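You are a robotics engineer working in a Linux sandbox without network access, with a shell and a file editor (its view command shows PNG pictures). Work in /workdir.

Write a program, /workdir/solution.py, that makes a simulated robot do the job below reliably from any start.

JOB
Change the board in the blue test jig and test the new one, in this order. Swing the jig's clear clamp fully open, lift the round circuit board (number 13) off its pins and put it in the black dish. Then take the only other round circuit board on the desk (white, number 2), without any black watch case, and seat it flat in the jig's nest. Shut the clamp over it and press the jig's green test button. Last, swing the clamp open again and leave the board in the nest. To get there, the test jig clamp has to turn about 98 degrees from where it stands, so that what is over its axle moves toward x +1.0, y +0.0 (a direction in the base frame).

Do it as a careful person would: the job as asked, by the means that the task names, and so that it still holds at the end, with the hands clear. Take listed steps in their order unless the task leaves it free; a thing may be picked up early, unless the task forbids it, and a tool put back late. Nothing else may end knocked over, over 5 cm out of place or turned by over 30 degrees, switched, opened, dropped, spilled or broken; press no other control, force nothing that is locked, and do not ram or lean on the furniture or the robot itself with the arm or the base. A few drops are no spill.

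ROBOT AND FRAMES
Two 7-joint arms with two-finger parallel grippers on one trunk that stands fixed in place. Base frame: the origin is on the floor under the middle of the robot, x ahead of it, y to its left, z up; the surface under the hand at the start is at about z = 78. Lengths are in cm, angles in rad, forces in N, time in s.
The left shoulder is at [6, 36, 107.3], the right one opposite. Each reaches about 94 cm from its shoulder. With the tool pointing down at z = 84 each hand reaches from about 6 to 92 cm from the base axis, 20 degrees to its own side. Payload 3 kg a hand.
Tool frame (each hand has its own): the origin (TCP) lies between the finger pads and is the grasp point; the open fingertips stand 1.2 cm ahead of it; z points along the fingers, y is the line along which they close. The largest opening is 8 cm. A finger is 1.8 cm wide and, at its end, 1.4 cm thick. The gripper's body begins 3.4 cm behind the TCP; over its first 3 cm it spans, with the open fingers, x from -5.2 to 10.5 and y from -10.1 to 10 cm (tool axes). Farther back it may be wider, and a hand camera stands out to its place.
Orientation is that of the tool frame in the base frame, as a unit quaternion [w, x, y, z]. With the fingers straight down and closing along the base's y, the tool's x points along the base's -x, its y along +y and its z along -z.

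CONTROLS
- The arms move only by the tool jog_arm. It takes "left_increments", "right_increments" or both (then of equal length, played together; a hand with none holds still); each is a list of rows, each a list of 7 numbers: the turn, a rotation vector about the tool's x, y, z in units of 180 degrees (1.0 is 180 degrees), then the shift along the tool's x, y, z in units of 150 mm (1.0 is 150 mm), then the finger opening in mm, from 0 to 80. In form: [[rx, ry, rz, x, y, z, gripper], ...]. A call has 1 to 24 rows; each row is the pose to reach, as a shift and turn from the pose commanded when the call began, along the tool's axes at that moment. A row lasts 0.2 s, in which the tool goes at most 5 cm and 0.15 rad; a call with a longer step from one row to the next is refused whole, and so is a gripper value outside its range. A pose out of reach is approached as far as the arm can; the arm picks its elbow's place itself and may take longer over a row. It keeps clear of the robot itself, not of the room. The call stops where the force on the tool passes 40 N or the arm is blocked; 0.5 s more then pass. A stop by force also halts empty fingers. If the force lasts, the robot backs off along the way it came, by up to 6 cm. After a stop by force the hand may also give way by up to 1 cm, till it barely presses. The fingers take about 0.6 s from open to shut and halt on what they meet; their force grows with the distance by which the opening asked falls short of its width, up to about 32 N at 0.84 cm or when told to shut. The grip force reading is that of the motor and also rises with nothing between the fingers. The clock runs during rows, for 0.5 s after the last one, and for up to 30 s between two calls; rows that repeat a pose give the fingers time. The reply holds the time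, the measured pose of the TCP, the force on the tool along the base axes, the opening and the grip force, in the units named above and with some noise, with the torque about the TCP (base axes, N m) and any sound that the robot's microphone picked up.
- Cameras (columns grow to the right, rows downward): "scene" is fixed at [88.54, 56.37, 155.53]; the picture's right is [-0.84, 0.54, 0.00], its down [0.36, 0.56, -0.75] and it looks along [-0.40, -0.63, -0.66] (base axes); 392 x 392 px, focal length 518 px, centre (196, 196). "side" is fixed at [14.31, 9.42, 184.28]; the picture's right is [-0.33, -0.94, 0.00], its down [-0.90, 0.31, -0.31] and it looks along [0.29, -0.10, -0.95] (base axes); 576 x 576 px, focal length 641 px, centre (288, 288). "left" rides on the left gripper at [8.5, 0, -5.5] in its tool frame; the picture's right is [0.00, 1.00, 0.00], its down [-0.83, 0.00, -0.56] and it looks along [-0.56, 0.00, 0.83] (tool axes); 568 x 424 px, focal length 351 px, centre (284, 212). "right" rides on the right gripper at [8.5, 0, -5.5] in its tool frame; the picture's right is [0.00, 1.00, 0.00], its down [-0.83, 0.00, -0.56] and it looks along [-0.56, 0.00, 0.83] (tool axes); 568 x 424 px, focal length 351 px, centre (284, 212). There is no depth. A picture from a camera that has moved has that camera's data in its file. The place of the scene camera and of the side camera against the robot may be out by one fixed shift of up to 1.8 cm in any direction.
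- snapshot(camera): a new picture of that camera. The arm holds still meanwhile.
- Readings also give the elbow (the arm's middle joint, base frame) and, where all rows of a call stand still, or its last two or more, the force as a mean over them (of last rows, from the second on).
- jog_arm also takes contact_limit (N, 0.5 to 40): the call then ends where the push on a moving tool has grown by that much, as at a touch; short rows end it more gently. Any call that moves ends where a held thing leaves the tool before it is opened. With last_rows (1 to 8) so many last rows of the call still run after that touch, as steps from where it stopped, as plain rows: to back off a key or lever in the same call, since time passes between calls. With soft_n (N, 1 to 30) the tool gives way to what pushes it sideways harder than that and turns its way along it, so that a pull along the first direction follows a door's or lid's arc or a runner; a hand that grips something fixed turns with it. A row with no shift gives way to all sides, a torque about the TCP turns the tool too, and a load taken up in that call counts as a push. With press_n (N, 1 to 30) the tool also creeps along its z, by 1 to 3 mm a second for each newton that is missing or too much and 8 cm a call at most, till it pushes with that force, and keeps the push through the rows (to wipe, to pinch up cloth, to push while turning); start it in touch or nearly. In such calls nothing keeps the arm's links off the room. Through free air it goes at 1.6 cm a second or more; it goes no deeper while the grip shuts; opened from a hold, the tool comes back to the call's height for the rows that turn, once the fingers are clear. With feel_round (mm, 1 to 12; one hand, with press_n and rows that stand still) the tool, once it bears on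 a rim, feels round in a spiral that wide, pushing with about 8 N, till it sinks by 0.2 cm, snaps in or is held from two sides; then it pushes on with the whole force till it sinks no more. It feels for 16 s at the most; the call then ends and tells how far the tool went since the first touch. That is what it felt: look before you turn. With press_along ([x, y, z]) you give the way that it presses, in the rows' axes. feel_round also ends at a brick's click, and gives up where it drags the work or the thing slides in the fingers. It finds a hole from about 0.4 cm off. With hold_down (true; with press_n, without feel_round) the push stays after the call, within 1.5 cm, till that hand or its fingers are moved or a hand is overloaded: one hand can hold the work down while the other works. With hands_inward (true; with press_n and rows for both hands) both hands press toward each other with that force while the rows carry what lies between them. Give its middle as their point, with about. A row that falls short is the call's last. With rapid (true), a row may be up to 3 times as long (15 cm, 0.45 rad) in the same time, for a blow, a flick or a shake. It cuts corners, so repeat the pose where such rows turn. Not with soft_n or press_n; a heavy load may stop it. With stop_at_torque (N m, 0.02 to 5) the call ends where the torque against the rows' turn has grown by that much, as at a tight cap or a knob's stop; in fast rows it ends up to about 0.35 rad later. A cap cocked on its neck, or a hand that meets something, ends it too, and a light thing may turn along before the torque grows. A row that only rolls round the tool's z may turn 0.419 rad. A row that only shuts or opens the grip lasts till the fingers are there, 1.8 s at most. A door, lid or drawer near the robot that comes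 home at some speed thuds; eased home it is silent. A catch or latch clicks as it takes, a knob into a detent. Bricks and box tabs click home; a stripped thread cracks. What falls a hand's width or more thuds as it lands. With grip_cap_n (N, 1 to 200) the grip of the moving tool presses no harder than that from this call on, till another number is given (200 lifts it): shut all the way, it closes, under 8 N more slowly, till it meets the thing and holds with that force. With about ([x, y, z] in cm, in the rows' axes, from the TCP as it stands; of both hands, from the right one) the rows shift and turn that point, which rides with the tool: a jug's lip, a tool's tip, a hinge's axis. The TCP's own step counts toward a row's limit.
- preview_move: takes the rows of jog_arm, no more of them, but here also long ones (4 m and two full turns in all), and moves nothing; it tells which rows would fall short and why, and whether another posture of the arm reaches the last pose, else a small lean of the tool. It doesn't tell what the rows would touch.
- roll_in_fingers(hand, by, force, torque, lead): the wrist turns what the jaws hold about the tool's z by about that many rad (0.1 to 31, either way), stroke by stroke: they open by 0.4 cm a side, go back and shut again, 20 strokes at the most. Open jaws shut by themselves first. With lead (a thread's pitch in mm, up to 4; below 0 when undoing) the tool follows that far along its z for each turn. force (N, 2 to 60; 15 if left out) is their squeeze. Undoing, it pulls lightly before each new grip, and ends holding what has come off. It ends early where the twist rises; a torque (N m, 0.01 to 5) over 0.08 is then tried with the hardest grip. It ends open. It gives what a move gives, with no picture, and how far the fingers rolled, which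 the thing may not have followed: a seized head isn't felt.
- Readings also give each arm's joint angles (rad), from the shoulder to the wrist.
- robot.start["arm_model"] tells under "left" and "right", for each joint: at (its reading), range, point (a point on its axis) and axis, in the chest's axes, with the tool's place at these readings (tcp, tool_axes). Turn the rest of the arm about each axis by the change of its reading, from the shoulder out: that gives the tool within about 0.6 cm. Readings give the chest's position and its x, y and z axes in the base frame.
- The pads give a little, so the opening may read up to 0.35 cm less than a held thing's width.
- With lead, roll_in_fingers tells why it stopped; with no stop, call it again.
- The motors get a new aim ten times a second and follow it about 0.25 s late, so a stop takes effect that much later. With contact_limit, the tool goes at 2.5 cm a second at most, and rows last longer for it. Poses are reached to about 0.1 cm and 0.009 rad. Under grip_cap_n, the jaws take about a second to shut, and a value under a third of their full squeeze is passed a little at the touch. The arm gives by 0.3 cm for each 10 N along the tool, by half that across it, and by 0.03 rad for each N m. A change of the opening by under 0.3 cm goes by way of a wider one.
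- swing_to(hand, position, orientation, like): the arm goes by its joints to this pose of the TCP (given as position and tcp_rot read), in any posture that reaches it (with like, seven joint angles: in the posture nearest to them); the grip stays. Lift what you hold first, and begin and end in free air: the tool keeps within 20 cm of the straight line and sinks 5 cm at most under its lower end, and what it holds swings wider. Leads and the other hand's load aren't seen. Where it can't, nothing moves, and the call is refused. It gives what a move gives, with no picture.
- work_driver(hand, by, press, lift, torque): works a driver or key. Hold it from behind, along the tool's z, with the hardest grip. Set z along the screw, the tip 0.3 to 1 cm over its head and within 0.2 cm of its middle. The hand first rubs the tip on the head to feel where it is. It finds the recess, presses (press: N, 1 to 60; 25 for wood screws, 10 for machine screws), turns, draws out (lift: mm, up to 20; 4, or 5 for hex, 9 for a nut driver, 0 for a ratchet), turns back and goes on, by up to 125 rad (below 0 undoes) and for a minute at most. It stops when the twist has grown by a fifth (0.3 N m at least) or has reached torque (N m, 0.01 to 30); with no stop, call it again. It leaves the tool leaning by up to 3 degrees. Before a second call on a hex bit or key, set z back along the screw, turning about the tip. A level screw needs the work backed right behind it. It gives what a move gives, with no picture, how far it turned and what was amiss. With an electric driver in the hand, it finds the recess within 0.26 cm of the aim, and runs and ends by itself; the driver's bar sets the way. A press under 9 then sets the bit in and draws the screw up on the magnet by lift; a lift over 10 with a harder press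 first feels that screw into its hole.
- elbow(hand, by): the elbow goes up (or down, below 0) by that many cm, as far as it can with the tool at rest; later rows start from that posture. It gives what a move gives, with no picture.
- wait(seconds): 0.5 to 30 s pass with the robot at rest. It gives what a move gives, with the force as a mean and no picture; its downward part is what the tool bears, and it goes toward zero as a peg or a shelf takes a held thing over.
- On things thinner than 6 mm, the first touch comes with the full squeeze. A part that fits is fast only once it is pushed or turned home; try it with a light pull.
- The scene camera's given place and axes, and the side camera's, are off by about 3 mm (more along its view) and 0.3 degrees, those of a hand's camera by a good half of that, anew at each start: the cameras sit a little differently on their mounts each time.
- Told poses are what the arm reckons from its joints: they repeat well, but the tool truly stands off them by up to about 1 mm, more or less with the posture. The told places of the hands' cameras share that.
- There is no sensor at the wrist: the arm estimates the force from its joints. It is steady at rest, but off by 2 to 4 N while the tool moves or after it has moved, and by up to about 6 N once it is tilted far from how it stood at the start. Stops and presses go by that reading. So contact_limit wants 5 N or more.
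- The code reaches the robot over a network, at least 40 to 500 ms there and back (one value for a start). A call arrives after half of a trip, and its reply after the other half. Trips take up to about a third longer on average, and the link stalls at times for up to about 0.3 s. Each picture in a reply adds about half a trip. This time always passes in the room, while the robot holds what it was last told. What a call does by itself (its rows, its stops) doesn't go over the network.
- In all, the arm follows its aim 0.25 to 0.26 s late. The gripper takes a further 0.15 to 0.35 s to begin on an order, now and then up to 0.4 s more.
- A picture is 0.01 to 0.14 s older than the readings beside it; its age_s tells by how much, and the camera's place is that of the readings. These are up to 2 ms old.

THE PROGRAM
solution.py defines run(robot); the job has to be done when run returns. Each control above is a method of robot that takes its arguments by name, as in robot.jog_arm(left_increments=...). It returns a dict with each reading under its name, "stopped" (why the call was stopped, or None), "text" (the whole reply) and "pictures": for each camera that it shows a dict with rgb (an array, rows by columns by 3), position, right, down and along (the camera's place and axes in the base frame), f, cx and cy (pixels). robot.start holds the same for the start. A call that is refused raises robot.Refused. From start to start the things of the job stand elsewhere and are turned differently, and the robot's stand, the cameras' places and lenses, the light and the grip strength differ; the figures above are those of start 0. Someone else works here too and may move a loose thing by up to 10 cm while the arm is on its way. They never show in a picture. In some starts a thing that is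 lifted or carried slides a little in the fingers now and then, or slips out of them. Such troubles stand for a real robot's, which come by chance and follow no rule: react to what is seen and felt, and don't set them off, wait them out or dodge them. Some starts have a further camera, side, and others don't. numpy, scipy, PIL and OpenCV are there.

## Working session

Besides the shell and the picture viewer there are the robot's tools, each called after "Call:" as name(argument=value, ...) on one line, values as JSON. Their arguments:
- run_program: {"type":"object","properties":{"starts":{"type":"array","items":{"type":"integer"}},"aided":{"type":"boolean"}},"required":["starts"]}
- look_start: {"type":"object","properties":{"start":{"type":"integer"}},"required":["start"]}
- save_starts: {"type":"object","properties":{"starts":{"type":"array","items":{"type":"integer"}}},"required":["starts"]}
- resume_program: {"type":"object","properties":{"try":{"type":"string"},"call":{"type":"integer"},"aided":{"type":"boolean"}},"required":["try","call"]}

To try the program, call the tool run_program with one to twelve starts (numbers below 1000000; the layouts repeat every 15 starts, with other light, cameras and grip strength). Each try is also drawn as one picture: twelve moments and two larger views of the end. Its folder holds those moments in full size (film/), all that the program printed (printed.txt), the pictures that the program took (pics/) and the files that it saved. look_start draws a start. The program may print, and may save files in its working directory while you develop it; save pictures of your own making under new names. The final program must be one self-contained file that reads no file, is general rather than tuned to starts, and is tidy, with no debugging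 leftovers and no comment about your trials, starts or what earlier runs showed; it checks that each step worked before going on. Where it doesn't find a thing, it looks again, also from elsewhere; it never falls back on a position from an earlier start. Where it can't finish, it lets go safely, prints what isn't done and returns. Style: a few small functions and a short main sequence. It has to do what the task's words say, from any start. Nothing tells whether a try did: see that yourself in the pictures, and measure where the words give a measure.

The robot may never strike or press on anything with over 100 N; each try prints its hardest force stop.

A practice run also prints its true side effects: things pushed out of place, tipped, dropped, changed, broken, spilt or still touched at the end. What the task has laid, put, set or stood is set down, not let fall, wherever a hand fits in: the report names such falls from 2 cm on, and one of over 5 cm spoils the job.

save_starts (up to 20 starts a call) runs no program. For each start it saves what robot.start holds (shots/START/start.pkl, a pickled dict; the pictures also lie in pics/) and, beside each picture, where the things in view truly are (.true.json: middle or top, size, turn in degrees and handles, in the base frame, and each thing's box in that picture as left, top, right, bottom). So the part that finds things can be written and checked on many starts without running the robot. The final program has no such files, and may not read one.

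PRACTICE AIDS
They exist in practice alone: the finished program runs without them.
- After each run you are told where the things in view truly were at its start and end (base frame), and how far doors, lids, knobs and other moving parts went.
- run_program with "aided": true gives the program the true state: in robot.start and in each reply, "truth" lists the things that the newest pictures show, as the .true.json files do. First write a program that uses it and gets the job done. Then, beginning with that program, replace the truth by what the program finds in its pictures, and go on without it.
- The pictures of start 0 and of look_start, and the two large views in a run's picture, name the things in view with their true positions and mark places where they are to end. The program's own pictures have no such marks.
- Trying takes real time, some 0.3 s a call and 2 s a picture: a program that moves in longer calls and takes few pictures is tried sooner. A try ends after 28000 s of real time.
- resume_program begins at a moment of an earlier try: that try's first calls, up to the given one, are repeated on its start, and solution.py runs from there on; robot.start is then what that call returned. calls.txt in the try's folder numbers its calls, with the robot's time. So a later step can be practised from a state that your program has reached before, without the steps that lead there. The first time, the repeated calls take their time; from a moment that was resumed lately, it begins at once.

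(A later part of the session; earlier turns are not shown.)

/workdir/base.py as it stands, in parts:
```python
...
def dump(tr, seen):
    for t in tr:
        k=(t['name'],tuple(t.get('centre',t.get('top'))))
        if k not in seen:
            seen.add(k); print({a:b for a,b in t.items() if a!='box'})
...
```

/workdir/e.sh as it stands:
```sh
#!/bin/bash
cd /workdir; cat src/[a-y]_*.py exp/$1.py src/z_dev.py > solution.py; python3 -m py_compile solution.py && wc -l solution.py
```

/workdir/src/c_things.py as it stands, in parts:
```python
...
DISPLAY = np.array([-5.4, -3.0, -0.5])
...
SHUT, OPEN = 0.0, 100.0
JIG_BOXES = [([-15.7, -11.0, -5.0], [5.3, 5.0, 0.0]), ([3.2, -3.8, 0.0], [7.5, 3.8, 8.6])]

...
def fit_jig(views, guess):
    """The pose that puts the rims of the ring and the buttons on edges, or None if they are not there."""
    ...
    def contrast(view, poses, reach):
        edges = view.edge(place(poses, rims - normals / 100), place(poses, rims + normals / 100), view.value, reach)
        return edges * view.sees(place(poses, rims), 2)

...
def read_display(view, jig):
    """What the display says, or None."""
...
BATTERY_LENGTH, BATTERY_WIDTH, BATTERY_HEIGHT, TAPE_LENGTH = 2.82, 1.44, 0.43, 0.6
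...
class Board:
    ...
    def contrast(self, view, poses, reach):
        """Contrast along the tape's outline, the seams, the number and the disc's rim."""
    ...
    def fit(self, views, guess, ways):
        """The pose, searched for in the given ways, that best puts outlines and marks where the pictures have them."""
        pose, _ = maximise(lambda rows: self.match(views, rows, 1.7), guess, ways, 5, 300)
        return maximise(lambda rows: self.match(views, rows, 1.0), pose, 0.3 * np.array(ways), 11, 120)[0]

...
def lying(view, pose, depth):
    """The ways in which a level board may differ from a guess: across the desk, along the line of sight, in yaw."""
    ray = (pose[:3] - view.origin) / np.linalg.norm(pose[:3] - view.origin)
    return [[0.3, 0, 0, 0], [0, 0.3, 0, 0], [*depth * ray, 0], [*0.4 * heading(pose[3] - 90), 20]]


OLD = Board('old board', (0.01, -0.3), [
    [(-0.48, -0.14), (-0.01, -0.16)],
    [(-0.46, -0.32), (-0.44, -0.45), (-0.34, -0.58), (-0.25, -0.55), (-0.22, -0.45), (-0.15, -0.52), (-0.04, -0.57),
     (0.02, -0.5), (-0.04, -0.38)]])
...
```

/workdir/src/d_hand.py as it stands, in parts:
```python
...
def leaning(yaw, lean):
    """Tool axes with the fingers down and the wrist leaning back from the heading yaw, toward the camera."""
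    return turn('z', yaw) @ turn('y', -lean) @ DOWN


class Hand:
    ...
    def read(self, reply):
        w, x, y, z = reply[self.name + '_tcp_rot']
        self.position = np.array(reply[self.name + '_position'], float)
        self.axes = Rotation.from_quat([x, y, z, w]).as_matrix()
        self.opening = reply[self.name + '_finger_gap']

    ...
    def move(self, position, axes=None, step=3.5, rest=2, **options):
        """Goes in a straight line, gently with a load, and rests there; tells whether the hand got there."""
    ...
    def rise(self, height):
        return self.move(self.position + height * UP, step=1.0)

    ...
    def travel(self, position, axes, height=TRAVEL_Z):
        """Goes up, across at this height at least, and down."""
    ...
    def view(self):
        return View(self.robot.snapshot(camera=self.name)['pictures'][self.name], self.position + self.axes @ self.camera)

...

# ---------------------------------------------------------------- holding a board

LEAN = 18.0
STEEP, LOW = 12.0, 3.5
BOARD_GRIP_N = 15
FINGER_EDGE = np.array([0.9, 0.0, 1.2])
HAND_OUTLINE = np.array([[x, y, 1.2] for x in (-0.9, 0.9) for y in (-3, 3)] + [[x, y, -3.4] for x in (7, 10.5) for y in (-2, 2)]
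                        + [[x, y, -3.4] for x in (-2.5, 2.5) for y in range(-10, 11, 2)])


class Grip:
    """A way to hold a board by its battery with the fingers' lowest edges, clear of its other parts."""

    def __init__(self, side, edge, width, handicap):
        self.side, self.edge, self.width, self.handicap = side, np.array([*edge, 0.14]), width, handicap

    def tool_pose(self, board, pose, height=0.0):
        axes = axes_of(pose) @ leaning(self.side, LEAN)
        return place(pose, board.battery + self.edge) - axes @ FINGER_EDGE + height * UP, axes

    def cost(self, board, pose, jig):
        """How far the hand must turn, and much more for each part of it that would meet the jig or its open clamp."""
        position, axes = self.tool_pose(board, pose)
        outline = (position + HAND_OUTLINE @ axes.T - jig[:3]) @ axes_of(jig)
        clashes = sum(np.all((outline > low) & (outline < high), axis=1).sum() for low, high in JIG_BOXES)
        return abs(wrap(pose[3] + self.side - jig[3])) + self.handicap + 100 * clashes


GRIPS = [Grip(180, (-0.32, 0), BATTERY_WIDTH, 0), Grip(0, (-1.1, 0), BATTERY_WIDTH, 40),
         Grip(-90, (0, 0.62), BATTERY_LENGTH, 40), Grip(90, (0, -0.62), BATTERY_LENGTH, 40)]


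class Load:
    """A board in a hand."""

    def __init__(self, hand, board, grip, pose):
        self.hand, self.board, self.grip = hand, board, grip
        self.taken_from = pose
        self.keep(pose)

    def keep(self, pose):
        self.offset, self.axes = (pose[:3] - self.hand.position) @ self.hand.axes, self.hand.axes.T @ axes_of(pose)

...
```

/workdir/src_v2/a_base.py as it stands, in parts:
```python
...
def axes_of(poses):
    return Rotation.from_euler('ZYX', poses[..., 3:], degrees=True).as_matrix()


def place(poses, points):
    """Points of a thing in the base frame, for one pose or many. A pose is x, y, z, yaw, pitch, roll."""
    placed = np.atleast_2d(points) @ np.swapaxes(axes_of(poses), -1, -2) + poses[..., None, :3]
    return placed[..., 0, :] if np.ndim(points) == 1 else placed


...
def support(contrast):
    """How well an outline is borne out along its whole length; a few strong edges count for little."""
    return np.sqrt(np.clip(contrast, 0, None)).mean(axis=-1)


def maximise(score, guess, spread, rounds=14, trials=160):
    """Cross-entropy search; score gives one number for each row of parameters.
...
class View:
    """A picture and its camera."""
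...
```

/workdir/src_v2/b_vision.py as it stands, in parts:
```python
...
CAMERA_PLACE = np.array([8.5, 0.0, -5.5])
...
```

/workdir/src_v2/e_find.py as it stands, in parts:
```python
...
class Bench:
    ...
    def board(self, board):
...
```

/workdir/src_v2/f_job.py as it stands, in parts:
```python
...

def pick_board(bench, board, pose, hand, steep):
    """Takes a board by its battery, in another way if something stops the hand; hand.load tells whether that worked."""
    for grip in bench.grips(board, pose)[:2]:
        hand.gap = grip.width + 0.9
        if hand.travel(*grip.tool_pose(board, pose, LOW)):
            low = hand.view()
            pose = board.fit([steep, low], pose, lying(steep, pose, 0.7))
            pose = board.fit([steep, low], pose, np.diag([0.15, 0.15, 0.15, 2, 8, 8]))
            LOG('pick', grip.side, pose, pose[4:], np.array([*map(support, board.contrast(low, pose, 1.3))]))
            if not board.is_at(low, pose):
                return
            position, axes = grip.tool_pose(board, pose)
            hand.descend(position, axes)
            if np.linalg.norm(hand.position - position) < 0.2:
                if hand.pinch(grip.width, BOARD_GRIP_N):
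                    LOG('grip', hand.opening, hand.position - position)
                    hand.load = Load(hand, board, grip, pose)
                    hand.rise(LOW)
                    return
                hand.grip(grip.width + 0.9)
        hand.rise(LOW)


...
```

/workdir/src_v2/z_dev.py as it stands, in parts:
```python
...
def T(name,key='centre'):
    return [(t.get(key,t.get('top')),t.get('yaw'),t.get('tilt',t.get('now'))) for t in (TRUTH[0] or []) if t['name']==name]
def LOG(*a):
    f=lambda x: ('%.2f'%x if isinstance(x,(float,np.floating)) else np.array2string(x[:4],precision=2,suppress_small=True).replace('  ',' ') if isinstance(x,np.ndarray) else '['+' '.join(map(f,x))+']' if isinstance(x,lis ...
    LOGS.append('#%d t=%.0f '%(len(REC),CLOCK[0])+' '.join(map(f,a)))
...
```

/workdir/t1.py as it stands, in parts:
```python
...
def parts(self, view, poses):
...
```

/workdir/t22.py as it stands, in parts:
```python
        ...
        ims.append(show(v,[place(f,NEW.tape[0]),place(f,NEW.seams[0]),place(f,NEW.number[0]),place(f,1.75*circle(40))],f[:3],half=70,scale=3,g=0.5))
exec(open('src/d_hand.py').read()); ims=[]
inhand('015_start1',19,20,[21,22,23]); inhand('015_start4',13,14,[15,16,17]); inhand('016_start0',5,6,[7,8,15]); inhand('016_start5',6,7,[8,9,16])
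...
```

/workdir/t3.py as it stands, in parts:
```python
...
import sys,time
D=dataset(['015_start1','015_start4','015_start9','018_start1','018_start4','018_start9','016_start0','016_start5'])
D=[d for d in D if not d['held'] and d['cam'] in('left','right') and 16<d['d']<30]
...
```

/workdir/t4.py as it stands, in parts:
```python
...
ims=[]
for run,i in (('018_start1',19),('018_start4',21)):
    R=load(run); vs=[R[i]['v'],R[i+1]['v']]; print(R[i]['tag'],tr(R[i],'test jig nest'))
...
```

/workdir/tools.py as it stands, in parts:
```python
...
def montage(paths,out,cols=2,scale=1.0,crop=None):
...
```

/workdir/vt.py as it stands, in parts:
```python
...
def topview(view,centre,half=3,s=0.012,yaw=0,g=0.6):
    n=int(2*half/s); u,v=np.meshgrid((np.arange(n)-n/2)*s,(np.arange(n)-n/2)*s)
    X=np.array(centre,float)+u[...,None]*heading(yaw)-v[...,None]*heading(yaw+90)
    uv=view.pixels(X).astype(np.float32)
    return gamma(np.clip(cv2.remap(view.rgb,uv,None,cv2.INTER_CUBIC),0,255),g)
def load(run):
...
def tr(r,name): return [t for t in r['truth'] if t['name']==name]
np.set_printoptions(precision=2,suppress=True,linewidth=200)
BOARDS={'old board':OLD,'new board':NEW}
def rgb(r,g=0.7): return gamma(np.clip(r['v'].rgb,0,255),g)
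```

```bash
cd /workdir && for s in 2 9; do echo == $s; grep -E "RESULT|nest|down|STOP|pick|heard" runs/021_start$s/log.txt | cut -c1-170; done
```

```text
== 2
#11 t=53 pick -90 [66.78 16.52 82.42 89.48] [-0.54 -1.68] [0.37 0.22 0.39 0.49]
#23 t=137 pick 180 [ 74.58 -15.58 79.47 130.12] [0.06 0.7 ] [0.48 0.61 0.67 0.68]
#25 t=166   STOP stopped in row 2 (right hand): the force on the tool changed by as much as was asked; the 
#25 t=166 down [ 0.19  0.   0.33 177.56] [([67.0, 16.5, 82.7], -41.0, 0)]
#25 t=168 nest slide [0 0] [66.69 16.57 82.33 2.37] [ -0.09 -0.01  0.08 177.56] [0.7 1.4 0.9] [([66.7, 16.5, 82.4], -41.0, 0)]
#26 t=180 RESULT ('slide', (0, 0)) True [([66.7, 16.5, 82.5], -42.0, 0)] [([66.7, 16.5, 82.0], -90.0, None)]
#29 t=190 pick 180 [ 66.73 16.48 82.45 179.37] [1.34 0.54] [0.48 0.5 0.52 0.49]
#31 t=214 nest plain [0 0] [66.77 16.49 82.36 -0.65] [ -0.04 -0.   0.11 180.4 ] [0.5 1.4 2.4] [([66.7, 16.5, 82.5], -40.0, 1)]
#32 t=219 RESULT ('plain', (0, 0)) True [([66.7, 16.5, 82.5], -39.0, 0)] [([66.7, 16.5, 82.0], -90.0, None)]
#35 t=229 pick 180 [ 66.67  16.5  82.52 -177.68] [ 0.56 -0.16] [0.46 0.53 0.55 0.52]
#37 t=252   STOP stopped in row 2 (left hand): the force on the tool changed by as much as was asked; the c
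#37 t=252 down [ 0.43  0.04  0.49 177.61] [([67.2, 16.6, 82.9], -41.0, 1)]
#37 t=254 nest slide [0.08 0.08] [66.73 16.49 82.42 2.14] [ -0.04  0.06  0.11 -181.87] [ 0.1 -0.6 0.3] [([66.7, 16.6, 82.5], -41.0, 1)]
#38 t=260 RESULT ('slide', (0.08, 0.08)) False [([66.7, 16.6, 82.5], -41.0, 0)] [([66.7, 16.5, 82.0], -90.0, None)]
#41 t=270 pick 180 [ 66.72 16.55 82.51 180.51] [ 1.25 -0.93] [0.48 0.53 0.56 0.49]
#43 t=293 down [ 0.21 -0.03  0.2 180.76] [([67.0, 16.5, 82.6], -42.0, 1)]
#43 t=295 nest slide [-0.1 0. ] [66.77 16.5 82.38 -0.87] [ -0.1  0.01  0.06 180.69] [3.7 1.7 0.2] [([66.7, 16.5, 82.5], -41.0, 2)]
#44 t=301 RESULT ('slide', (-0.1, 0)) False [([66.7, 16.5, 82.5], -41.0, 0)] [([66.7, 16.5, 82.0], -90.0, None)]
#47 t=311 pick 180 [ 66.67 16.48 82.51 179.77] [0.44 0.34] [0.46 0.53 0.56 0.48]
#49 t=334 nest plain [0 0] [66.74 16.5 82.39 -0.45] [ -0.02 -0.03  0.09 180.43] [-1.6 1.9 1.7] [([66.7, 16.5, 82.5], -41.0, 1)]
#50 t=340 RESULT ('plain', (0, 0)) True [([66.7, 16.5, 82.5], -41.0, 0)] [([66.7, 16.5, 82.0], -90.0, None)]
#53 t=349 pick 180 [ 66.7  16.47 82.54 180.41] [1.08 1.37] [0.47 0.46 0.49 0.55]
#55 t=373 down [ 0.19 -0.14  0.21 180.14] [([66.9, 16.4, 82.6], -39.0, 1)]
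#55 t=374 nest slide [ 0.  -0.12] [66.76 16.52 82.36 -0.41] [ 0.1  -0.15  0.2 180.12] [ 2.5 -0.2 5.7] [([66.9, 16.4, 82.6], -39.0, 2)]
#56 t=380 RESULT ('slide', (0, -0.12)) False [([66.8, 16.5, 82.7], -36.0, 5)] [([66.7, 16.5, 82.0], -90.0, None)]
#59 t=390 pick 180 [ 66.81  16.48  82.67 -174.99] [2.92 6.02] [0.51 0.42 0.49 0.66]
#61 t=414 down [  0.19  0.05  0.24 -180.76] [([66.9, 16.6, 82.6], -41.0, 2)]
#61 t=416 nest slide [-0.08 0.1 ] [66.74 16.51 82.39 0.97] [  0.05  0.06  0.14 -180.79] [2.2 1.7 5. ] [([66.8, 16.6, 82.5], -41.0, 4)]
#62 t=422 RESULT ('slide', (-0.08, 0.1)) False [([66.8, 16.6, 82.6], -41.0, 7)] [([66.7, 16.5, 82.0], -90.0, None)]
#65 t=432 pick 180 [ 66.77 16.58 82.58 180.63] [ 7.88 -3.07] [0.49 0.47 0.62 0.63]
#67 t=455 nest plain [0 0] [66.74 16.51 82.41 0.96] [ -0.07  0.   0.1 -180.6 ] [-0.7 0.7 0.6] [([66.7, 16.5, 82.5], -39.0, 2)]
#68 t=461 RESULT ('plain', (0, 0)) True [([66.7, 16.5, 82.5], -39.0, 0)] [([66.7, 16.5, 82.0], -90.0, None)]
#71 t=471 pick 180 [ 66.64 16.48 82.58 181.9 ] [-0.67 -0.04] [0.46 0.52 0.5 0.49]
#73 t=494 down [ 0.24 -0.08  0.27 176.7 ] [([67.1, 16.4, 82.6], -42.0, 1)]
#73 t=496 nest slide [0 0] [66.76 16.52 82.35 2.76] [  0.07  0.03  0.22 -182.43] [ 1.8 -1.3 5.9] [([66.9, 16.5, 82.6], -40.0, 5)]
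#74 t=502 RESULT ('slide', (0, 0)) False [([66.9, 16.6, 82.6], -40.0, 7)] [([66.7, 16.5, 82.0], -90.0, None)]
== 9
#10 t=56 pick -90 [71.89 16.58 82.21 88.9 ] [-0.48 -1.16] [0.4 0.31 0.57 0.55]
#22 t=142 pick 180 [ 79.66 -15.74 79.48 131.1 ] [0.16 1.13] [0.45 0.65 0.82 0.67]
#24 t=174   STOP stopped in row 3 (right hand): the force on the tool changed by as much as was asked; the 
#24 t=174 down [ 0.36  0.18  0.53 173.09] [([72.2, 16.7, 82.9], -41.0, 4)]
#24 t=177 nest slide [0 0] [71.86 16.47 82.33 6.5 ] [ -0.11 -0.05  0.2 173.13] [1.9 0.5 4.2] [([71.7, 16.4, 82.6], -40.0, 3)]
#25 t=191 RESULT ('slide', (0, 0)) False [([71.7, 16.4, 82.7], -41.0, 6)] [([71.7, 16.5, 82.0], -90.0, None)]
#28 t=201 pick 180 [ 71.79 16.45 82.53 181.04] [8.16 2.44] [0.48 0.61 0.71 0.74]
#30 t=228   STOP stopped in row 3 (left hand): the force on the tool changed by as much as was asked; the c
#30 t=228 nest plain [0 0] [71.83 16.6 82.24 0.3 ] [ -0.03  -0.02  0.12 -179.97] [1.2 0.5 1.7] [([71.7, 16.5, 82.5], -38.0, 2)]
#31 t=234 RESULT ('plain', (0, 0)) True [([71.7, 16.5, 82.5], -38.0, 0)] [([71.7, 16.5, 82.0], -90.0, None)]
#34 t=245 pick 180 [ 71.78  16.58  82.37 -176.38] [ 0.64 -0.44] [0.41 0.69 0.75 0.63]
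#36 t=271   STOP stopped in row 3 (left hand): the force on the tool changed by as much as was asked; the c
#36 t=271 down [ 0.43  0.11  0.64 173.38] [([72.1, 16.6, 83.0], -43.0, 0)]
#36 t=274 nest slide [0.08 0.08] [71.83 16.59 82.25 6.45] [ 0.18  0.08  0.57 173.38] [2.4 0.5 9.9] [([71.9, 16.6, 82.9], -43.0, 0)]
#37 t=281 RESULT ('slide', (0.08, 0.08)) False [([71.8, 16.6, 82.5], -43.0, 2)] [([71.7, 16.5, 82.0], -90.0, None)]
#40 t=292 pick 180 [ 71.84 16.62 82.48 178.31] [ 3.17 -2.15] [0.47 0.56 0.7 0.61]
#42 t=318 down [ 0.27 -0.01  0.46 179.8 ] [([72.0, 16.5, 82.8], -40.0, 3)]
#42 t=321 nest slide [-0.1 0. ] [71.83 16.59 82.26 0.07] [ -0.07 -0.01  0.47 179.8 ] [ 2.8 -0.5 11.4] [([71.7, 16.5, 82.8], -40.0, 2)]
#43 t=328 RESULT ('slide', (-0.1, 0)) True [([71.7, 16.5, 82.5], -41.0, 0)] [([71.7, 16.5, 82.0], -90.0, None)]
#46 t=338 pick 180 [ 71.74 16.6  82.45 180.61] [-0.05 -0.05] [0.41 0.71 0.75 0.61]
#47 t=357 pick 0 [ 71.71 16.61 82.5 180.04] [-1.53 -2.07] [0.52 0.87 0.62 0.55]
#47 t=361   STOP stopped in row 3 (left hand): the force on the tool changed by as much as was asked; the c
#48 t=372 RESULT ('plain', (0, 0)) True [([71.7, 16.5, 82.5], -41.0, 0)] [([71.7, 16.5, 82.0], -90.0, None)]
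#51 t=383 pick 180 [ 71.79  16.59  82.35 -179.68] [ 1.48 -0.03] [0.39 0.63 0.68 0.61]
#53 t=409   STOP stopped in row 4 (left hand): the force on the tool changed by as much as was asked; the c
#53 t=409 down [  0.32  -0.21  0.5 -180.95] [([72.0, 16.3, 82.9], -38.0, 1)]
#53 t=412 nest slide [ 0.  -0.12] [71.84 16.59 82.24 1.28] [ 0.02 -0.11  0.25 178.58] [2.6 0.1 3.7] [([71.8, 16.4, 82.6], -39.0, 2)]
#54 t=418 RESULT ('slide', (0, -0.12)) False [([71.6, 16.5, 82.6], -38.0, 1)] [([71.7, 16.5, 82.0], -90.0, None)]
#57 t=429 pick 180 [ 71.68 16.54 82.39 183.01] [-0.94 0.22] [0.41 0.61 0.72 0.56]
#59 t=456   STOP stopped in row 3 (left hand): the force on the tool changed by as much as was asked; the c
#59 t=456 down [  0.25  -0.01  0.49 -179.83] [([72.1, 16.6, 82.9], -42.0, 4)]
#59 t=459 nest slide [-0.08 0.1 ] [71.82 16.6 82.24 -0.15] [ -0.09  0.04  0.18 -179.83] [ 3.2 -1.5 2.7] [([71.7, 16.6, 82.6], -42.0, 3)]
#60 t=465 RESULT ('slide', (-0.08, 0.1)) False [([71.7, 16.6, 82.5], -42.0, 0)] [([71.7, 16.5, 82.0], -90.0, None)]
#63 t=476 pick 180 [ 71.76  16.64  82.41 -180.45] [ 0.3 -0.23] [0.41 0.77 0.75 0.59]
#63 t=493   STOP stopped in row 8 (left hand): the held thing left the tool; the commanded pose is now the 
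#64 t=497 RESULT ('plain', (0, 0)) False [([73.1, 17.1, 82.8], -43.0, 0)] [([71.7, 16.5, 82.0], -90.0, None)]
#67 t=508 pick 180 [ 73.15  17.2  82.64 -181.15] [0.54 0.31] [0.42 0.62 0.69 0.7 ]
#67 t=515   STOP stopped in row 2 (left hand): the force on the tool changed by as much as was asked; the c
#68 t=531 RESULT ('slide', (0, 0)) False [([73.8, 17.3, 82.8], -46.0, 0)] [([72.3, 16.7, 82.0], -93.0, None)]
```

```bash
cd /workdir && ls runs/021_start9/film runs/020_start4/film; sed -n '/#45/,/#48/p;/#63/,$p' runs/021_start9/log.txt | cut -c1-200
```

```text
runs/020_start4/film:
00_175s.png
01_186s.png
02_200s.png
03_200s.png
04_215s.png
05_234s.png
06_248s.png
07_267s.png
08_289s.png
09_289s.png
10_305s.png
11_305s.png

runs/021_start9/film:
00_0s.png
01_22s.png
02_48s.png
03_71s.png
04_96s.png
05_127s.png
06_173s.png
07_216s.png
08_270s.png
09_341s.png
10_450s.png
11_532s.png
#45 t=335   guess [ 71.79 16.59 82.36 180.58] [ 71.75 16.61 82.44 180.07] [0.74 0.7 0.79 0.71]
#45 t=335 find new board [ 71.55 16.59 85.8 179.87] [ 71.75 16.61 82.44 180.07]
#46 t=338 pick 180 [ 71.74 16.6  82.45 180.61] [-0.05 -0.05] [0.41 0.71 0.75 0.61]
#47 t=357 pick 0 [ 71.71 16.61 82.5 180.04] [-1.53 -2.07] [0.52 0.87 0.62 0.55]
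#47 t=361   STOP stopped in row 3 (left hand): the force on the tool changed by as much as was asked; the c
#48 t=372 find jig [71.75 16.59 82.31 -0.1 ] [71.75 16.58 82.27 -0.01]
#63 t=476 pick 180 [ 71.76  16.64  82.41 -180.45] [ 0.3 -0.23] [0.41 0.77 0.75 0.59]
#63 t=487 grip 1.39 [-0.02 0.01 0.05]
#63 t=493   STOP stopped in row 8 (left hand): the held thing left the tool; the commanded pose is now the 
#64 t=497 find jig [71.74 16.58 82.29 -0.05] [71.76 16.59 82.28 -0.05]
#64 t=497 check NO BOARD [[ 0.15 -0.06  0.  169.71]]
#64 t=497 RESULT ('plain', (0, 0)) False [([73.1, 17.1, 82.8], -43.0, 0)] [([71.7, 16.5, 82.0], -90.0, None)]
#66 t=506   guess [ 72.9  17.21  83.41 -182.58] [ 73.04  17.23  82.83 -182.17] [0.73 0.64 0.79 0.98]
#66 t=506 find new board [ 71.68  16.58  94.34 -179.92] [ 73.04  17.23  82.83 -182.17]
#67 t=508 pick 180 [ 73.15  17.2  82.64 -181.15] [0.54 0.31] [0.42 0.62 0.69 0.7 ]
#67 t=515   STOP stopped in row 2 (left hand): the force on the tool changed by as much as was asked; the c
#68 t=531 find jig [71.76 16.59 82.28 -0.05] [72.38 16.75 82.28 -2.86]
#68 t=531 check NO BOARD [[ 0.2  -0.06  0.  172.87]]
#68 t=531 RESULT ('slide', (0, 0)) False [([73.8, 17.3, 82.8], -46.0, 0)] [([72.3, 16.7, 82.0], -93.0, None)]
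```

View /workdir/runs/020_start4/film.png

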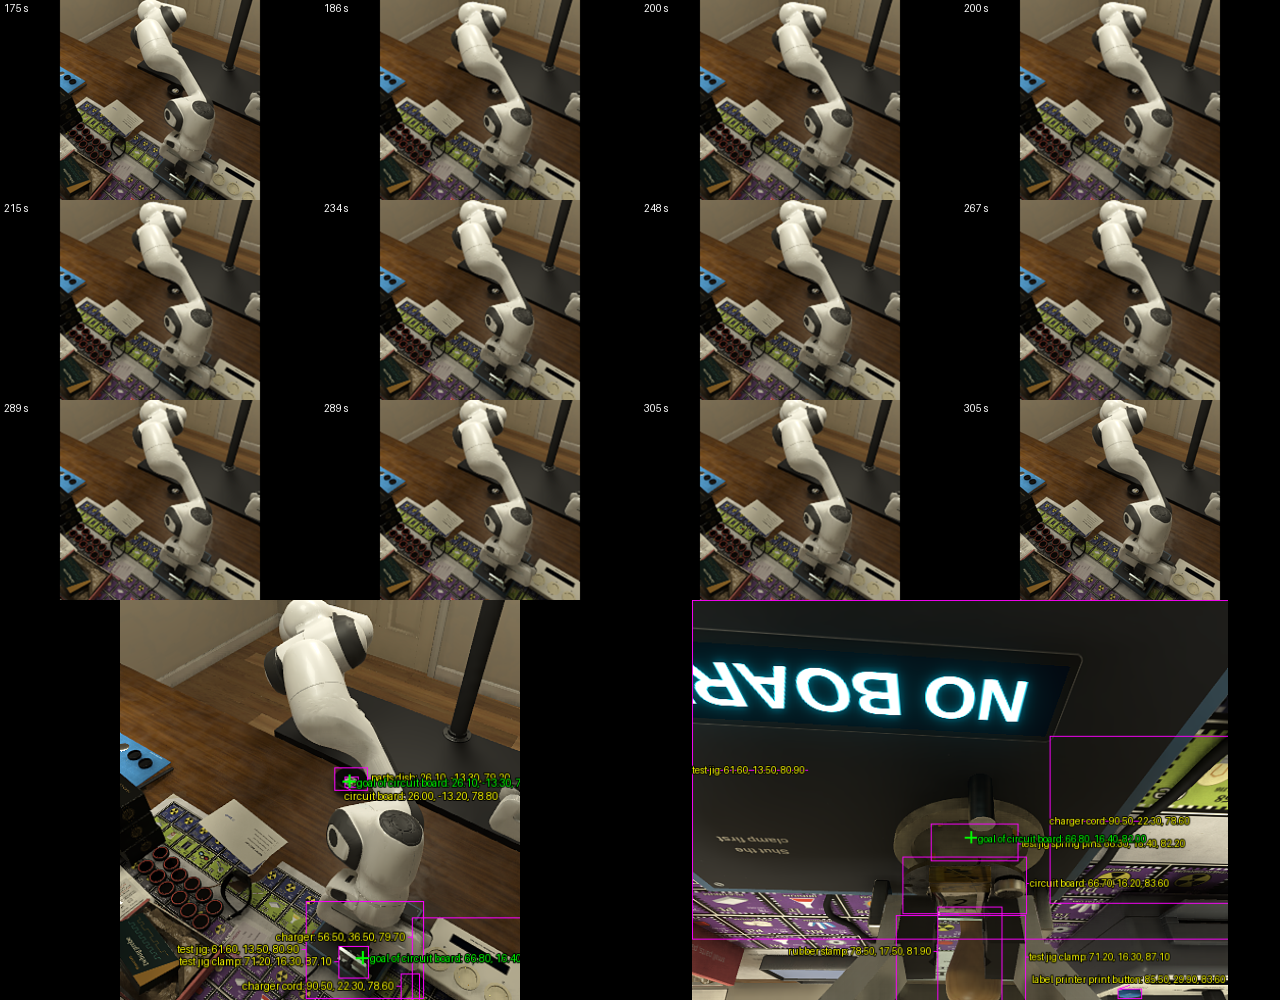

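```bash
cd /workdir && cat > t5.py <<'E'
from vt import *
ims=[]
for run,I in (('021_start2',(25,31,37,43,49,55)),('021_start9',(30,36,42,53,59,63))):
    R=load(run)
    for i in I:
        v=R[i]['v']; t=tr(R[i],'circuit board')[-1]
        g=np.array([*tr(R[i],'test jig nest')[0]['top'][:2],82.4,0,0,0.])
        j=fit_jig([v],g)
        if j is None: j=g
        print(i,R[i]['cam'],t['centre'],t['tilt'],t['foot_top_z'],read_display(v,j))
        a=topview(v,j[:3],half=2.5,s=0.017,yaw=-90,g=0.8); b=topview(v,place(j,DISPLAY),half=5,s=0.034,yaw=-90,g=0.8)[115:180]
        ims.append(np.vstack([a,b]))
    del R
montage(ims,'o.png',cols=4)
E
python3 t5.py
```

```text
25 left [66.7, 16.5, 82.5] 0 [82.1, 82.9] LID OPEN
31 left [66.7, 16.5, 82.5] 0 [82.1, 82.9] LID OPEN
37 left [66.7, 16.6, 82.5] 0 [82.1, 82.9] NO BOARD
43 left [66.7, 16.5, 82.5] 0 [82.1, 82.9] NO BOARD
49 left [66.7, 16.5, 82.5] 0 [82.1, 82.9] LID OPEN
55 left [66.8, 16.5, 82.7] 5 [82.0, 83.3] NO BOARD
30 left [71.7, 16.5, 82.5] 0 [82.1, 82.9] LID OPEN
36 left [71.8, 16.6, 82.5] 2 [82.0, 83.0] NO BOARD
42 left [71.7, 16.5, 82.5] 0 [82.1, 82.9] LID OPEN
53 left [71.6, 16.5, 82.6] 1 [82.1, 83.0] NO BOARD
59 left [71.7, 16.6, 82.5] 0 [82.1, 82.9] NO BOARD
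63 left [73.1, 17.1, 82.8] 0 [82.4, 83.2] NO BOARD
```

View /workdir/o.png

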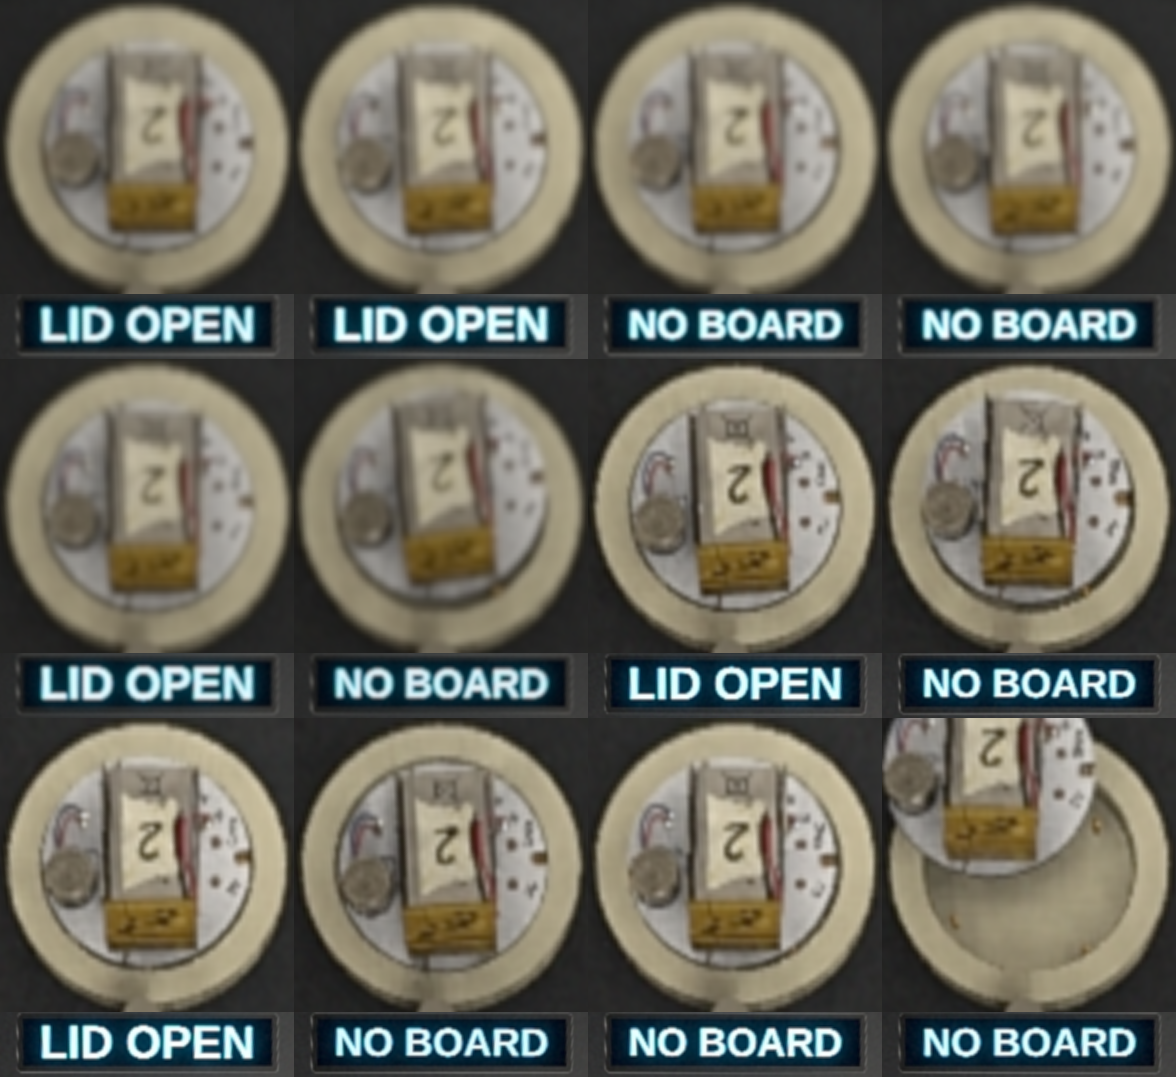

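```bash
cd /workdir && cat > t6.py <<'E'
from vt import *
import pickle
S=[]
for run in ('021_start2','021_start9','018_start1','018_start4','015_start1','015_start4','015_start9'):
    R=load(run)
    for i,r in enumerate(R):
        if r['tag'].startswith('pick_board') and R[i-1]['tag'].startswith('examine') and tr(r,'test jig nest'):
            n=tr(r,'test jig nest')[0]; B=tr(r,'circuit board'); t=min(B,key=lambda t:np.hypot(*np.subtract(t['centre'],n['top'])[:2]))
            if np.hypot(*np.subtract(t['centre'],n['top'])[:2])>0.5 or t['tilt']>0: continue
            name='old board' if 'old' in r['tag'] else 'new board'; board=BOARDS[name]
            vs=[R[i-1]['v'],r['v']]
            j=fit_jig(vs,np.array([*n['top'][:2],82.4,0,0,0]))
            if j is None: continue
            p=np.r_[j[:3],t['yaw']+(180 if board is OLD else 220),0,0]
            p=board.fit(vs,p,lying(vs[0],p,0.7)); p=board.fit(vs,p,np.diag([0.15, 0.15, 0.15, 2, 8, 8]))
            print(run,i,name,j[:3],'board-ring',(p-j)[:3],p[3:],'low only',fit_jig(vs[1:],j)[:3]-j[:3],'steep only',fit_jig(vs[:1],j)[:3]-j[:3])
            S.append((name,vs,j,p))
    del R
pickle.dump([(n,[v.__dict__ for v in vs],j,p) for n,vs,j,p in S],open('seated.pkl','wb'))
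E
python3 t6.py
```

```text
021_start2 10 old board [66.79 16.52 82.33] board-ring [-0.01  0.    0.09] [88.93 -0.19 -1.64] low only [-0.02  0.    0.01] steep only [-0.01 -0.    0.05]
021_start2 28 new board [66.76 16.51 82.32] board-ring [-0.03 -0.04  0.12] [179.24   1.3    0.73] low only [-0.01  0.02  0.  ] steep only [-0.05 -0.02  0.1 ]
021_start2 34 new board [66.75 16.51 82.37] board-ring [-0.08 -0.    0.15] [182.17   0.73  -0.56] low only [ 0.03  0.   -0.02] steep only [-0.01  0.01 -0.01]
021_start2 40 new board [66.76 16.5  82.37] board-ring [-0.04  0.05  0.13] [180.56   0.96  -1.07] low only [-0.   -0.02  0.  ] steep only [-0.02  0.01  0.02]
021_start2 46 new board [66.76 16.5  82.38] board-ring [-0.08 -0.02  0.13] [179.92   0.6    0.41] low only [ 0.03 -0.01 -0.02] steep only [-0.02  0.01  0.02]
021_start2 52 new board [66.74 16.52 82.42] board-ring [-0.03 -0.05  0.12] [179.8    1.38   1.46] low only [ 0.05 -0.01 -0.03] steep only [ 0.01  0.01 -0.04]
021_start2 70 new board [66.72 16.48 82.42] board-ring [-0.08 -0.01  0.15] [182.01  -0.49  -0.07] low only [ 0.08 -0.01 -0.04] steep only [-0.02  0.01 -0.01]
021_start9 9 old board [71.87 16.58 82.14] board-ring [0.01 0.   0.08] [89.17 -0.71 -1.09] low only [-0.04  0.    0.02] steep only [-0.02 -0.01  0.06]
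021_start9 33 new board [71.84 16.59 82.25] board-ring [-0.06 -0.02  0.13] [183.45   0.56  -0.34] low only [-0.01  0.    0.01] steep only [ 0.01  0.   -0.02]
021_start9 45 new board [71.81 16.6  82.28] board-ring [-0.06  0.    0.17] [180.31   0.35  -0.67] low only [ 0.03  0.   -0.01] steep only [ 0.02  0.01 -0.06]
021_start9 50 new board [71.82 16.59 82.21] board-ring [-0.01 -0.    0.13] [179.52   2.12   0.07] low only [-0.04 -0.01  0.02] steep only [ 0.02  0.02 -0.04]
021_start9 62 new board [71.82 16.59 82.25] board-ring [-0.06  0.05  0.16] [179.61   0.36  -0.4 ] low only [ 0.01  0.01 -0.  ] steep only [ 0.02 -0.01 -0.05]
018_start1 10 old board [66.79 21.59 82.4 ] board-ring [-0.09  0.    0.17] [90.83 -1.67 -0.08] low only [ 0.05 -0.02 -0.02] steep only [ 0.04  0.02 -0.11]
018_start4 9 old board [66.94 16.59 82.34] board-ring [-0.02 -0.01  0.08] [88.78 -0.43  0.78] low only [ 0.02  0.03 -0.01] steep only [-0.04 -0.04  0.05]
018_start4 12 old board [66.91 16.54 82.32] board-ring [-0.05  0.    0.11] [89.08 -0.34  0.46] low only [ 0.   -0.    0.01] steep only [-0.01  0.01  0.02]
015_start1 7 old board [66.76 21.56 82.42] board-ring [-0.22  0.    0.45] [91.45 -3.89  3.15] low only [ 0.12  0.01 -0.09] steep only [ 0.   -0.   -0.04]
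015_start4 7 old board [66.82 16.53 82.4 ] board-ring [ 0.04  0.01 -0.02] [88.85  0.2  -0.28] low only [ 0.05  0.03 -0.08] steep only [-0.   -0.03  0.01]
015_start9 6 old board [71.78 16.61 82.26] board-ring [ 0.11  0.   -0.09] [89.38  0.02 -0.95] low only [ 0.05  0.01 -0.07] steep only [-0.   -0.02  0.01]
```

```bash
cd /workdir && cat > t7.py <<'E'
from vt import *
import pickle
S=pickle.load(open('seated.pkl','rb'))
out={}
for n,ds,j,p in S[:15]:
    vs=[]
    for d in ds: v=View.__new__(View); v.__dict__=d; vs.append(v)
    B=BOARDS[n]; p=np.r_[p[:4],0,0]
    for k,name in enumerate(('tape','seams','number','rim')):
        q,s=maximise(lambda rows: sum(support(B.contrast(v,rows,1.0)[k]) for v in vs),p,[0.12,0.1,0.2],10,200)
        out.setdefault((n,name),[]).append((q-j)[:3])
for k,v in out.items(): print(k,np.mean(v,0),np.std(v,0))
E
python3 t7.py
```

```text
('old board', 'tape') [-0.    0.01  0.14] [0.04 0.01 0.04]
('old board', 'seams') [ 0.   -0.07  0.06] [0.04 0.09 0.04]
('old board', 'number') [-0.05 -0.    0.14] [0.05 0.01 0.05]
('old board', 'rim') [-0.02 -0.    0.05] [0.02 0.   0.04]
('new board', 'tape') [-0.07  0.    0.15] [0.03 0.03 0.07]
('new board', 'seams') [ 0.01 -0.    0.09] [0.04 0.03 0.03]
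('new board', 'number') [-0.04 -0.01  0.14] [0.03 0.03 0.02]
('new board', 'rim') [-0.04 -0.    0.09] [0.01 0.02 0.01]
```

```bash
cd /workdir && sed -n '18,22p' runs/018_start4/calls.txt | tr '\n' ';'; cat > exp/probe.py <<'E'


def run(robot):
    hand = Hand.__new__(Hand); hand.robot, hand.name, hand.load, hand.gap, hand.camera = robot, 'left', None, 2.3, CAMERA_PLACE
    hand.read(robot.start)
    jig = np.array([66.8, 16.52, 82.39, -0.6, 0, 0])
    def pose(p, yaw, lean):
        axes = leaning(yaw, lean); return jig[:3] + p - axes @ FINGER_EDGE, axes
    def edge(): return hand.position + hand.axes @ FINGER_EDGE - jig[:3]
    for lean in (24, 34):
        hand.travel(*pose([-2.5, -14, 5], -90, lean))
        hand.move(*pose([-2.5, -14, -3], -90, lean), step=0.25, contact_limit=5)
        LOG('housing', lean, edge(), np.array(robot.last['left_contact_force']))
        hand.rise(5)
    for lean, h in ((18, 0.6), (24, 0.6), (29, 1.0), (18, 3.0)):
        hand.travel(*pose([-0.5, 0, 5], 0, lean))
        hand.move(*pose([-0.5, 0, h], 0, lean), step=0.5, contact_limit=5)
        hand.move(*pose([4, 0, h], 0, lean), step=0.15, contact_limit=5)
        LOG('clamp', lean, edge(), np.array(robot.last['left_contact_force']), np.array(robot.last['left_wrist_torque']), T('test jig nest'))
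        hand.move(*pose([-0.5, 0, h], 0, lean), step=0.5)
        hand.rise(4)
        jig = fit_jig([hand.view()], jig); jig[3] = -0.6; LOG(jig)
E
./e.sh probe
```

```text
18 37.1 s snapshot;19 40.5 s jog_arm;20 40.9 s snapshot;21 41.3 s snapshot;22 45.1 s jog_arm;866 solution.py
```

Call:
resume_program(try="018_start4", call=18)

```text
start 4: the program ran to its end; ended at 120 s after 34 calls; force stops 0; side effects: none; picture: runs/022_start4/film.png
truly, at the start (base frame, cm): test jig clamp middle [66.7, 16.5, 83.7], turned to 0.0 degrees (shut 0.0, open 100.0); circuit board middle [66.7, 16.5, 82.5], turned -90.0 degrees; parts dish middle [26.1, -13.3, 79.2], turned -78.0 degrees; circuit board middle [74.6, -15.7, 79.5], turned -90.0 degrees; test jig nest top [66.7, 16.5, 82.0], turned -90.0 degrees; test jig test button middle [58.4, 13.5, 82.1], slid to -0.0 (shut 0.0, open 0.2); lamp head middle [87.3, -31.2, 115.4], turned to -0.0 degrees (shut 0.0, open 80.0); charger power switch middle [53.7, 44.9, 81.7], slid to 0.0 (shut 0.0, open 1.2); wristwatch middle [67.1, -15.2, 80.2], turned -90.0 degrees; first part of the stud strap middle [68.2, -11.6, 79.6], turned to -0.3 degrees (shut -40.0, open 40.0); charger middle [56.5, 36.5, 79.7], turned -90.0 degrees; second part of the stud strap middle [70.2, -10.5, 79.1], turned to -0.1 degrees (shut -40.0, open 40.0); first part of the holed strap middle [69.4, -17.7, 79.6], turned to 0.3 degrees (shut -40.0, open 40.0); third part of the stud strap middle [72.5, -10.5, 78.9], turned to 0.1 degrees (shut -40.0, open 40.0); last part of the holed strap middle [73.1, -12.0, 79.0], turned to -0.0 degrees (shut -40.0, open 40.0); second part of the holed strap middle [71.4, -16.7,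 79.2], turned to 0.4 degrees (shut -40.0, open 40.0)
truly, at the end (base frame, cm): test jig clamp middle [71.3, 16.4, 87.1], turned to 100.0 degrees (shut 0.0, open 100.0); circuit board middle [66.9, 16.5, 82.5], turned -92.0 degrees; parts dish middle [26.1, -13.3, 79.2], turned -78.0 degrees; circuit board middle [74.6, -15.7, 79.5], turned -90.0 degrees; test jig nest top [67.0, 16.5, 82.0], turned -91.0 degrees; test jig test button middle [58.6, 13.6, 82.1], slid to -0.0 (shut 0.0, open 0.2); test jig flash button middle [58.7, 18.0, 82.1], slid to -0.0 (shut 0.0, open 0.2); test jig middle [61.7, 13.6, 80.9], turned -91.0 degrees; test jig erase button middle [58.5, 9.2, 82.1], slid to -0.0 (shut 0.0, open 0.2); rubber stamp middle [78.5, 17.5, 81.9], turned -90.0 degrees; test jig power switch middle [54.7, 13.1, 82.7], slid to 1.2 (shut 0.0, open 1.2); label printer print button middle [85.5, 29.9, 83.6], slid to -0.0 (shut 0.0, open 0.2); charger middle [56.5, 36.5, 79.7], turned -90.0 degrees; charger cord middle [90.5, 22.3, 78.6]; twin-tip probe middle [68.0, 39.9, 78.6], turned -90.0 degrees; label printer power switch middle [85.0, 36.0, 84.2], slid to 0.0 (shut 0.0, open 1.2)
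truly, parts that move: test jig clamp turns from 0 (shut) to 100 (open) degrees: 0 at the start, 0 to 100 on the way, 100 at the end; test jig test button slides from 0 (shut) to 2 (open) mm: -0 at the start, -0 to -0 on the way, -0 at the end; lamp head turns from 0 (shut) to 80 (open) degrees: -0 at the start, -0 to -0 on the way, -0 at the end; charger power switch slides from 0 (shut) to 12 (open) mm: 0 at the start, 0 to 0 on the way, 0 at the end; first part of the stud strap turns from -40 (shut) to 40 (open) degrees: -0.3 at the start, -0.3 to -0.3 on the way, -0.3 at the end; second part of the stud strap turns from -40 (shut) to 40 (open) degrees: -0.1 at the start, -0.1 to -0.1 on the way, -0.1 at the end; first part of the holed strap turns from -40 (shut) to 40 (open) degrees: 0.3 at the start, 0.3 to 0.3 on the way, 0.3 at the end; third part of the stud strap turns from -40 (shut) to 40 (open) degrees: 0.1 at the start, 0.1 to 0.1 on the way, 0.1 at the end
```

```bash
cd /workdir && cut -c1-160 runs/022_start4/log.txt
```

```text
#0 t=52   STOP stopped in row 8 (left hand): the force on the tool changed by as much as was asked; the c
#0 t=52 housing 24 [ -2.49 -14.07 -2.42] [-0.5 -1.1 0.9]
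#0 t=61   STOP stopped in row 24 (left hand): the force on the tool changed by as much as was asked; the 
#0 t=61 housing 34 [ -2.59 -13.99 -0.57] [0.2 0.1 2.7]
#0 t=77   STOP stopped in row 9 (left hand): the force on the tool changed by as much as was asked; the c
#0 t=77 clamp 18 [0.54 0.  0.61] [ 0.2 -0.3 0.1] [ 0.15 0.1 -0.05] []
#1 t=81 [67.25 16.63 82.3 -0.6 ]
#1 t=88   STOP stopped in row 8 (left hand): the force on the tool changed by as much as was asked; the c
#1 t=88 clamp 24 [0.38 0.02 0.62] [0.2 1. 0.5] [ 0.02 -0.01 -0.24] []
#2 t=92 [67.27 16.64 82.35 -0.6 ]
#2 t=101   STOP stopped in row 16 (left hand): the force on the tool changed by as much as was asked; the 
#2 t=101 clamp 29 [ 1.51 -0.01 1.03] [-0.4 1.1 2.4] [-0.22 0.06 -0.17] []
#3 t=106 [67.25 16.62 82.37 -0.6 ]
#3 t=114   STOP stopped in row 18 (left hand): the force on the tool changed by as much as was asked; the 
#3 t=114 clamp 18 [1.69 0.  2.97] [ 0.3 -0.3 0.4] [-0.1 -0.05 -0.05] []
#4 t=119 [67.34 16.6 82.26 -0.6 ]
```

```bash
cd /workdir && python3 - <<'E'
s=open('src/c_things.py').read()
s=s.replace("JIG_BOXES = [([-15.7, -11.0, -5.0], [5.3, 5.0, 0.0]), ([3.2, -3.8, 0.0], [7.5, 3.8, 8.6])]",
"JIG_BOXES = [([-15.7, -11, -5], [5.3, 5, 0]), ([3.4, -3.8, 0], [9, 3.8, 5.8]), ([4.6, -3.8, 0], [9, 3.8, 8.6])]")
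open('src/c_things.py','w').write(s)

s=open('src/d_hand.py').read()
a=s.index("# ---------------------------------------------------------------- holding a board")
s=s[:a]+'''# ---------------------------------------------------------------- holding a board

STEEP, LOW = 12.0, 3.5
BOARD_GRIP_N = 15
FINGER_EDGE = np.array([0.9, 0.0, 1.2])
HAND_OUTLINE = np.array([[x, y, 1.2] for x in (-0.9, 0.9) for y in (-3, 3)]
                        + [[x, y, z] for x, z in ((9.9, -4.7), (-5.2, -3.4)) for y in (-3, 0, 3)]
                        + [[x, y, -3.4] for x in (-2.5, 2.5) for y in range(-10, 11, 2)])


def backed_off(position, axes, distance):
    """A tool pose above the given one, from which the camera sees the place where the fingers will be."""
    return position + distance * axes @ [-0.31, 0.0, -0.95], axes


class Grip:
    """A way to hold a board by its battery with the fingers' lowest edges, clear of its other parts."""

    def __init__(self, side, edge, width, handicap):
        self.side, self.edge, self.width, self.handicap = side, np.array([*edge, 0.14]), width, handicap

    def tool_pose(self, board, pose, jig):
        """The tool's pose, leaning as far as it must to keep off the jig and its open clamp; None if it cannot."""
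        for lean in (21, 26, 32):
            axes = axes_of(pose) @ leaning(self.side, lean)
            position = place(pose, board.battery + self.edge) - axes @ FINGER_EDGE
            outline = (position + HAND_OUTLINE @ axes.T - jig[:3]) @ axes_of(jig)
            if not any(np.all((outline > low) & (outline < high), axis=1).any() for low, high in JIG_BOXES):
                return position, axes
        return None


GRIPS = [Grip(180, (-0.32, 0), BATTERY_WIDTH, 0), Grip(0, (-1.1, 0), BATTERY_WIDTH, 40),
         Grip(-90, (0, 0.62), BATTERY_LENGTH, 40), Grip(90, (0, -0.62), BATTERY_LENGTH, 40)]
'''+s[s.index("\n\nclass Load:"):]
open('src/d_hand.py','w').write(s)
E
grep -n "tool_pose\|grips(" src/*.py
```

```text
src/d_hand.py:128:    def tool_pose(self, board, pose, jig):
src/e_find.py:68:    def grips(self, board, pose):
src/e_find.py:75:                hand.travel(*self.grips(board, guess)[0].tool_pose(board, guess, STEEP))
src/f_job.py:38:    for grip in bench.grips(board, pose)[:2]:
src/f_job.py:40:        if hand.travel(*grip.tool_pose(board, pose, LOW)):
src/f_job.py:47:            position, axes = grip.tool_pose(board, pose)
```

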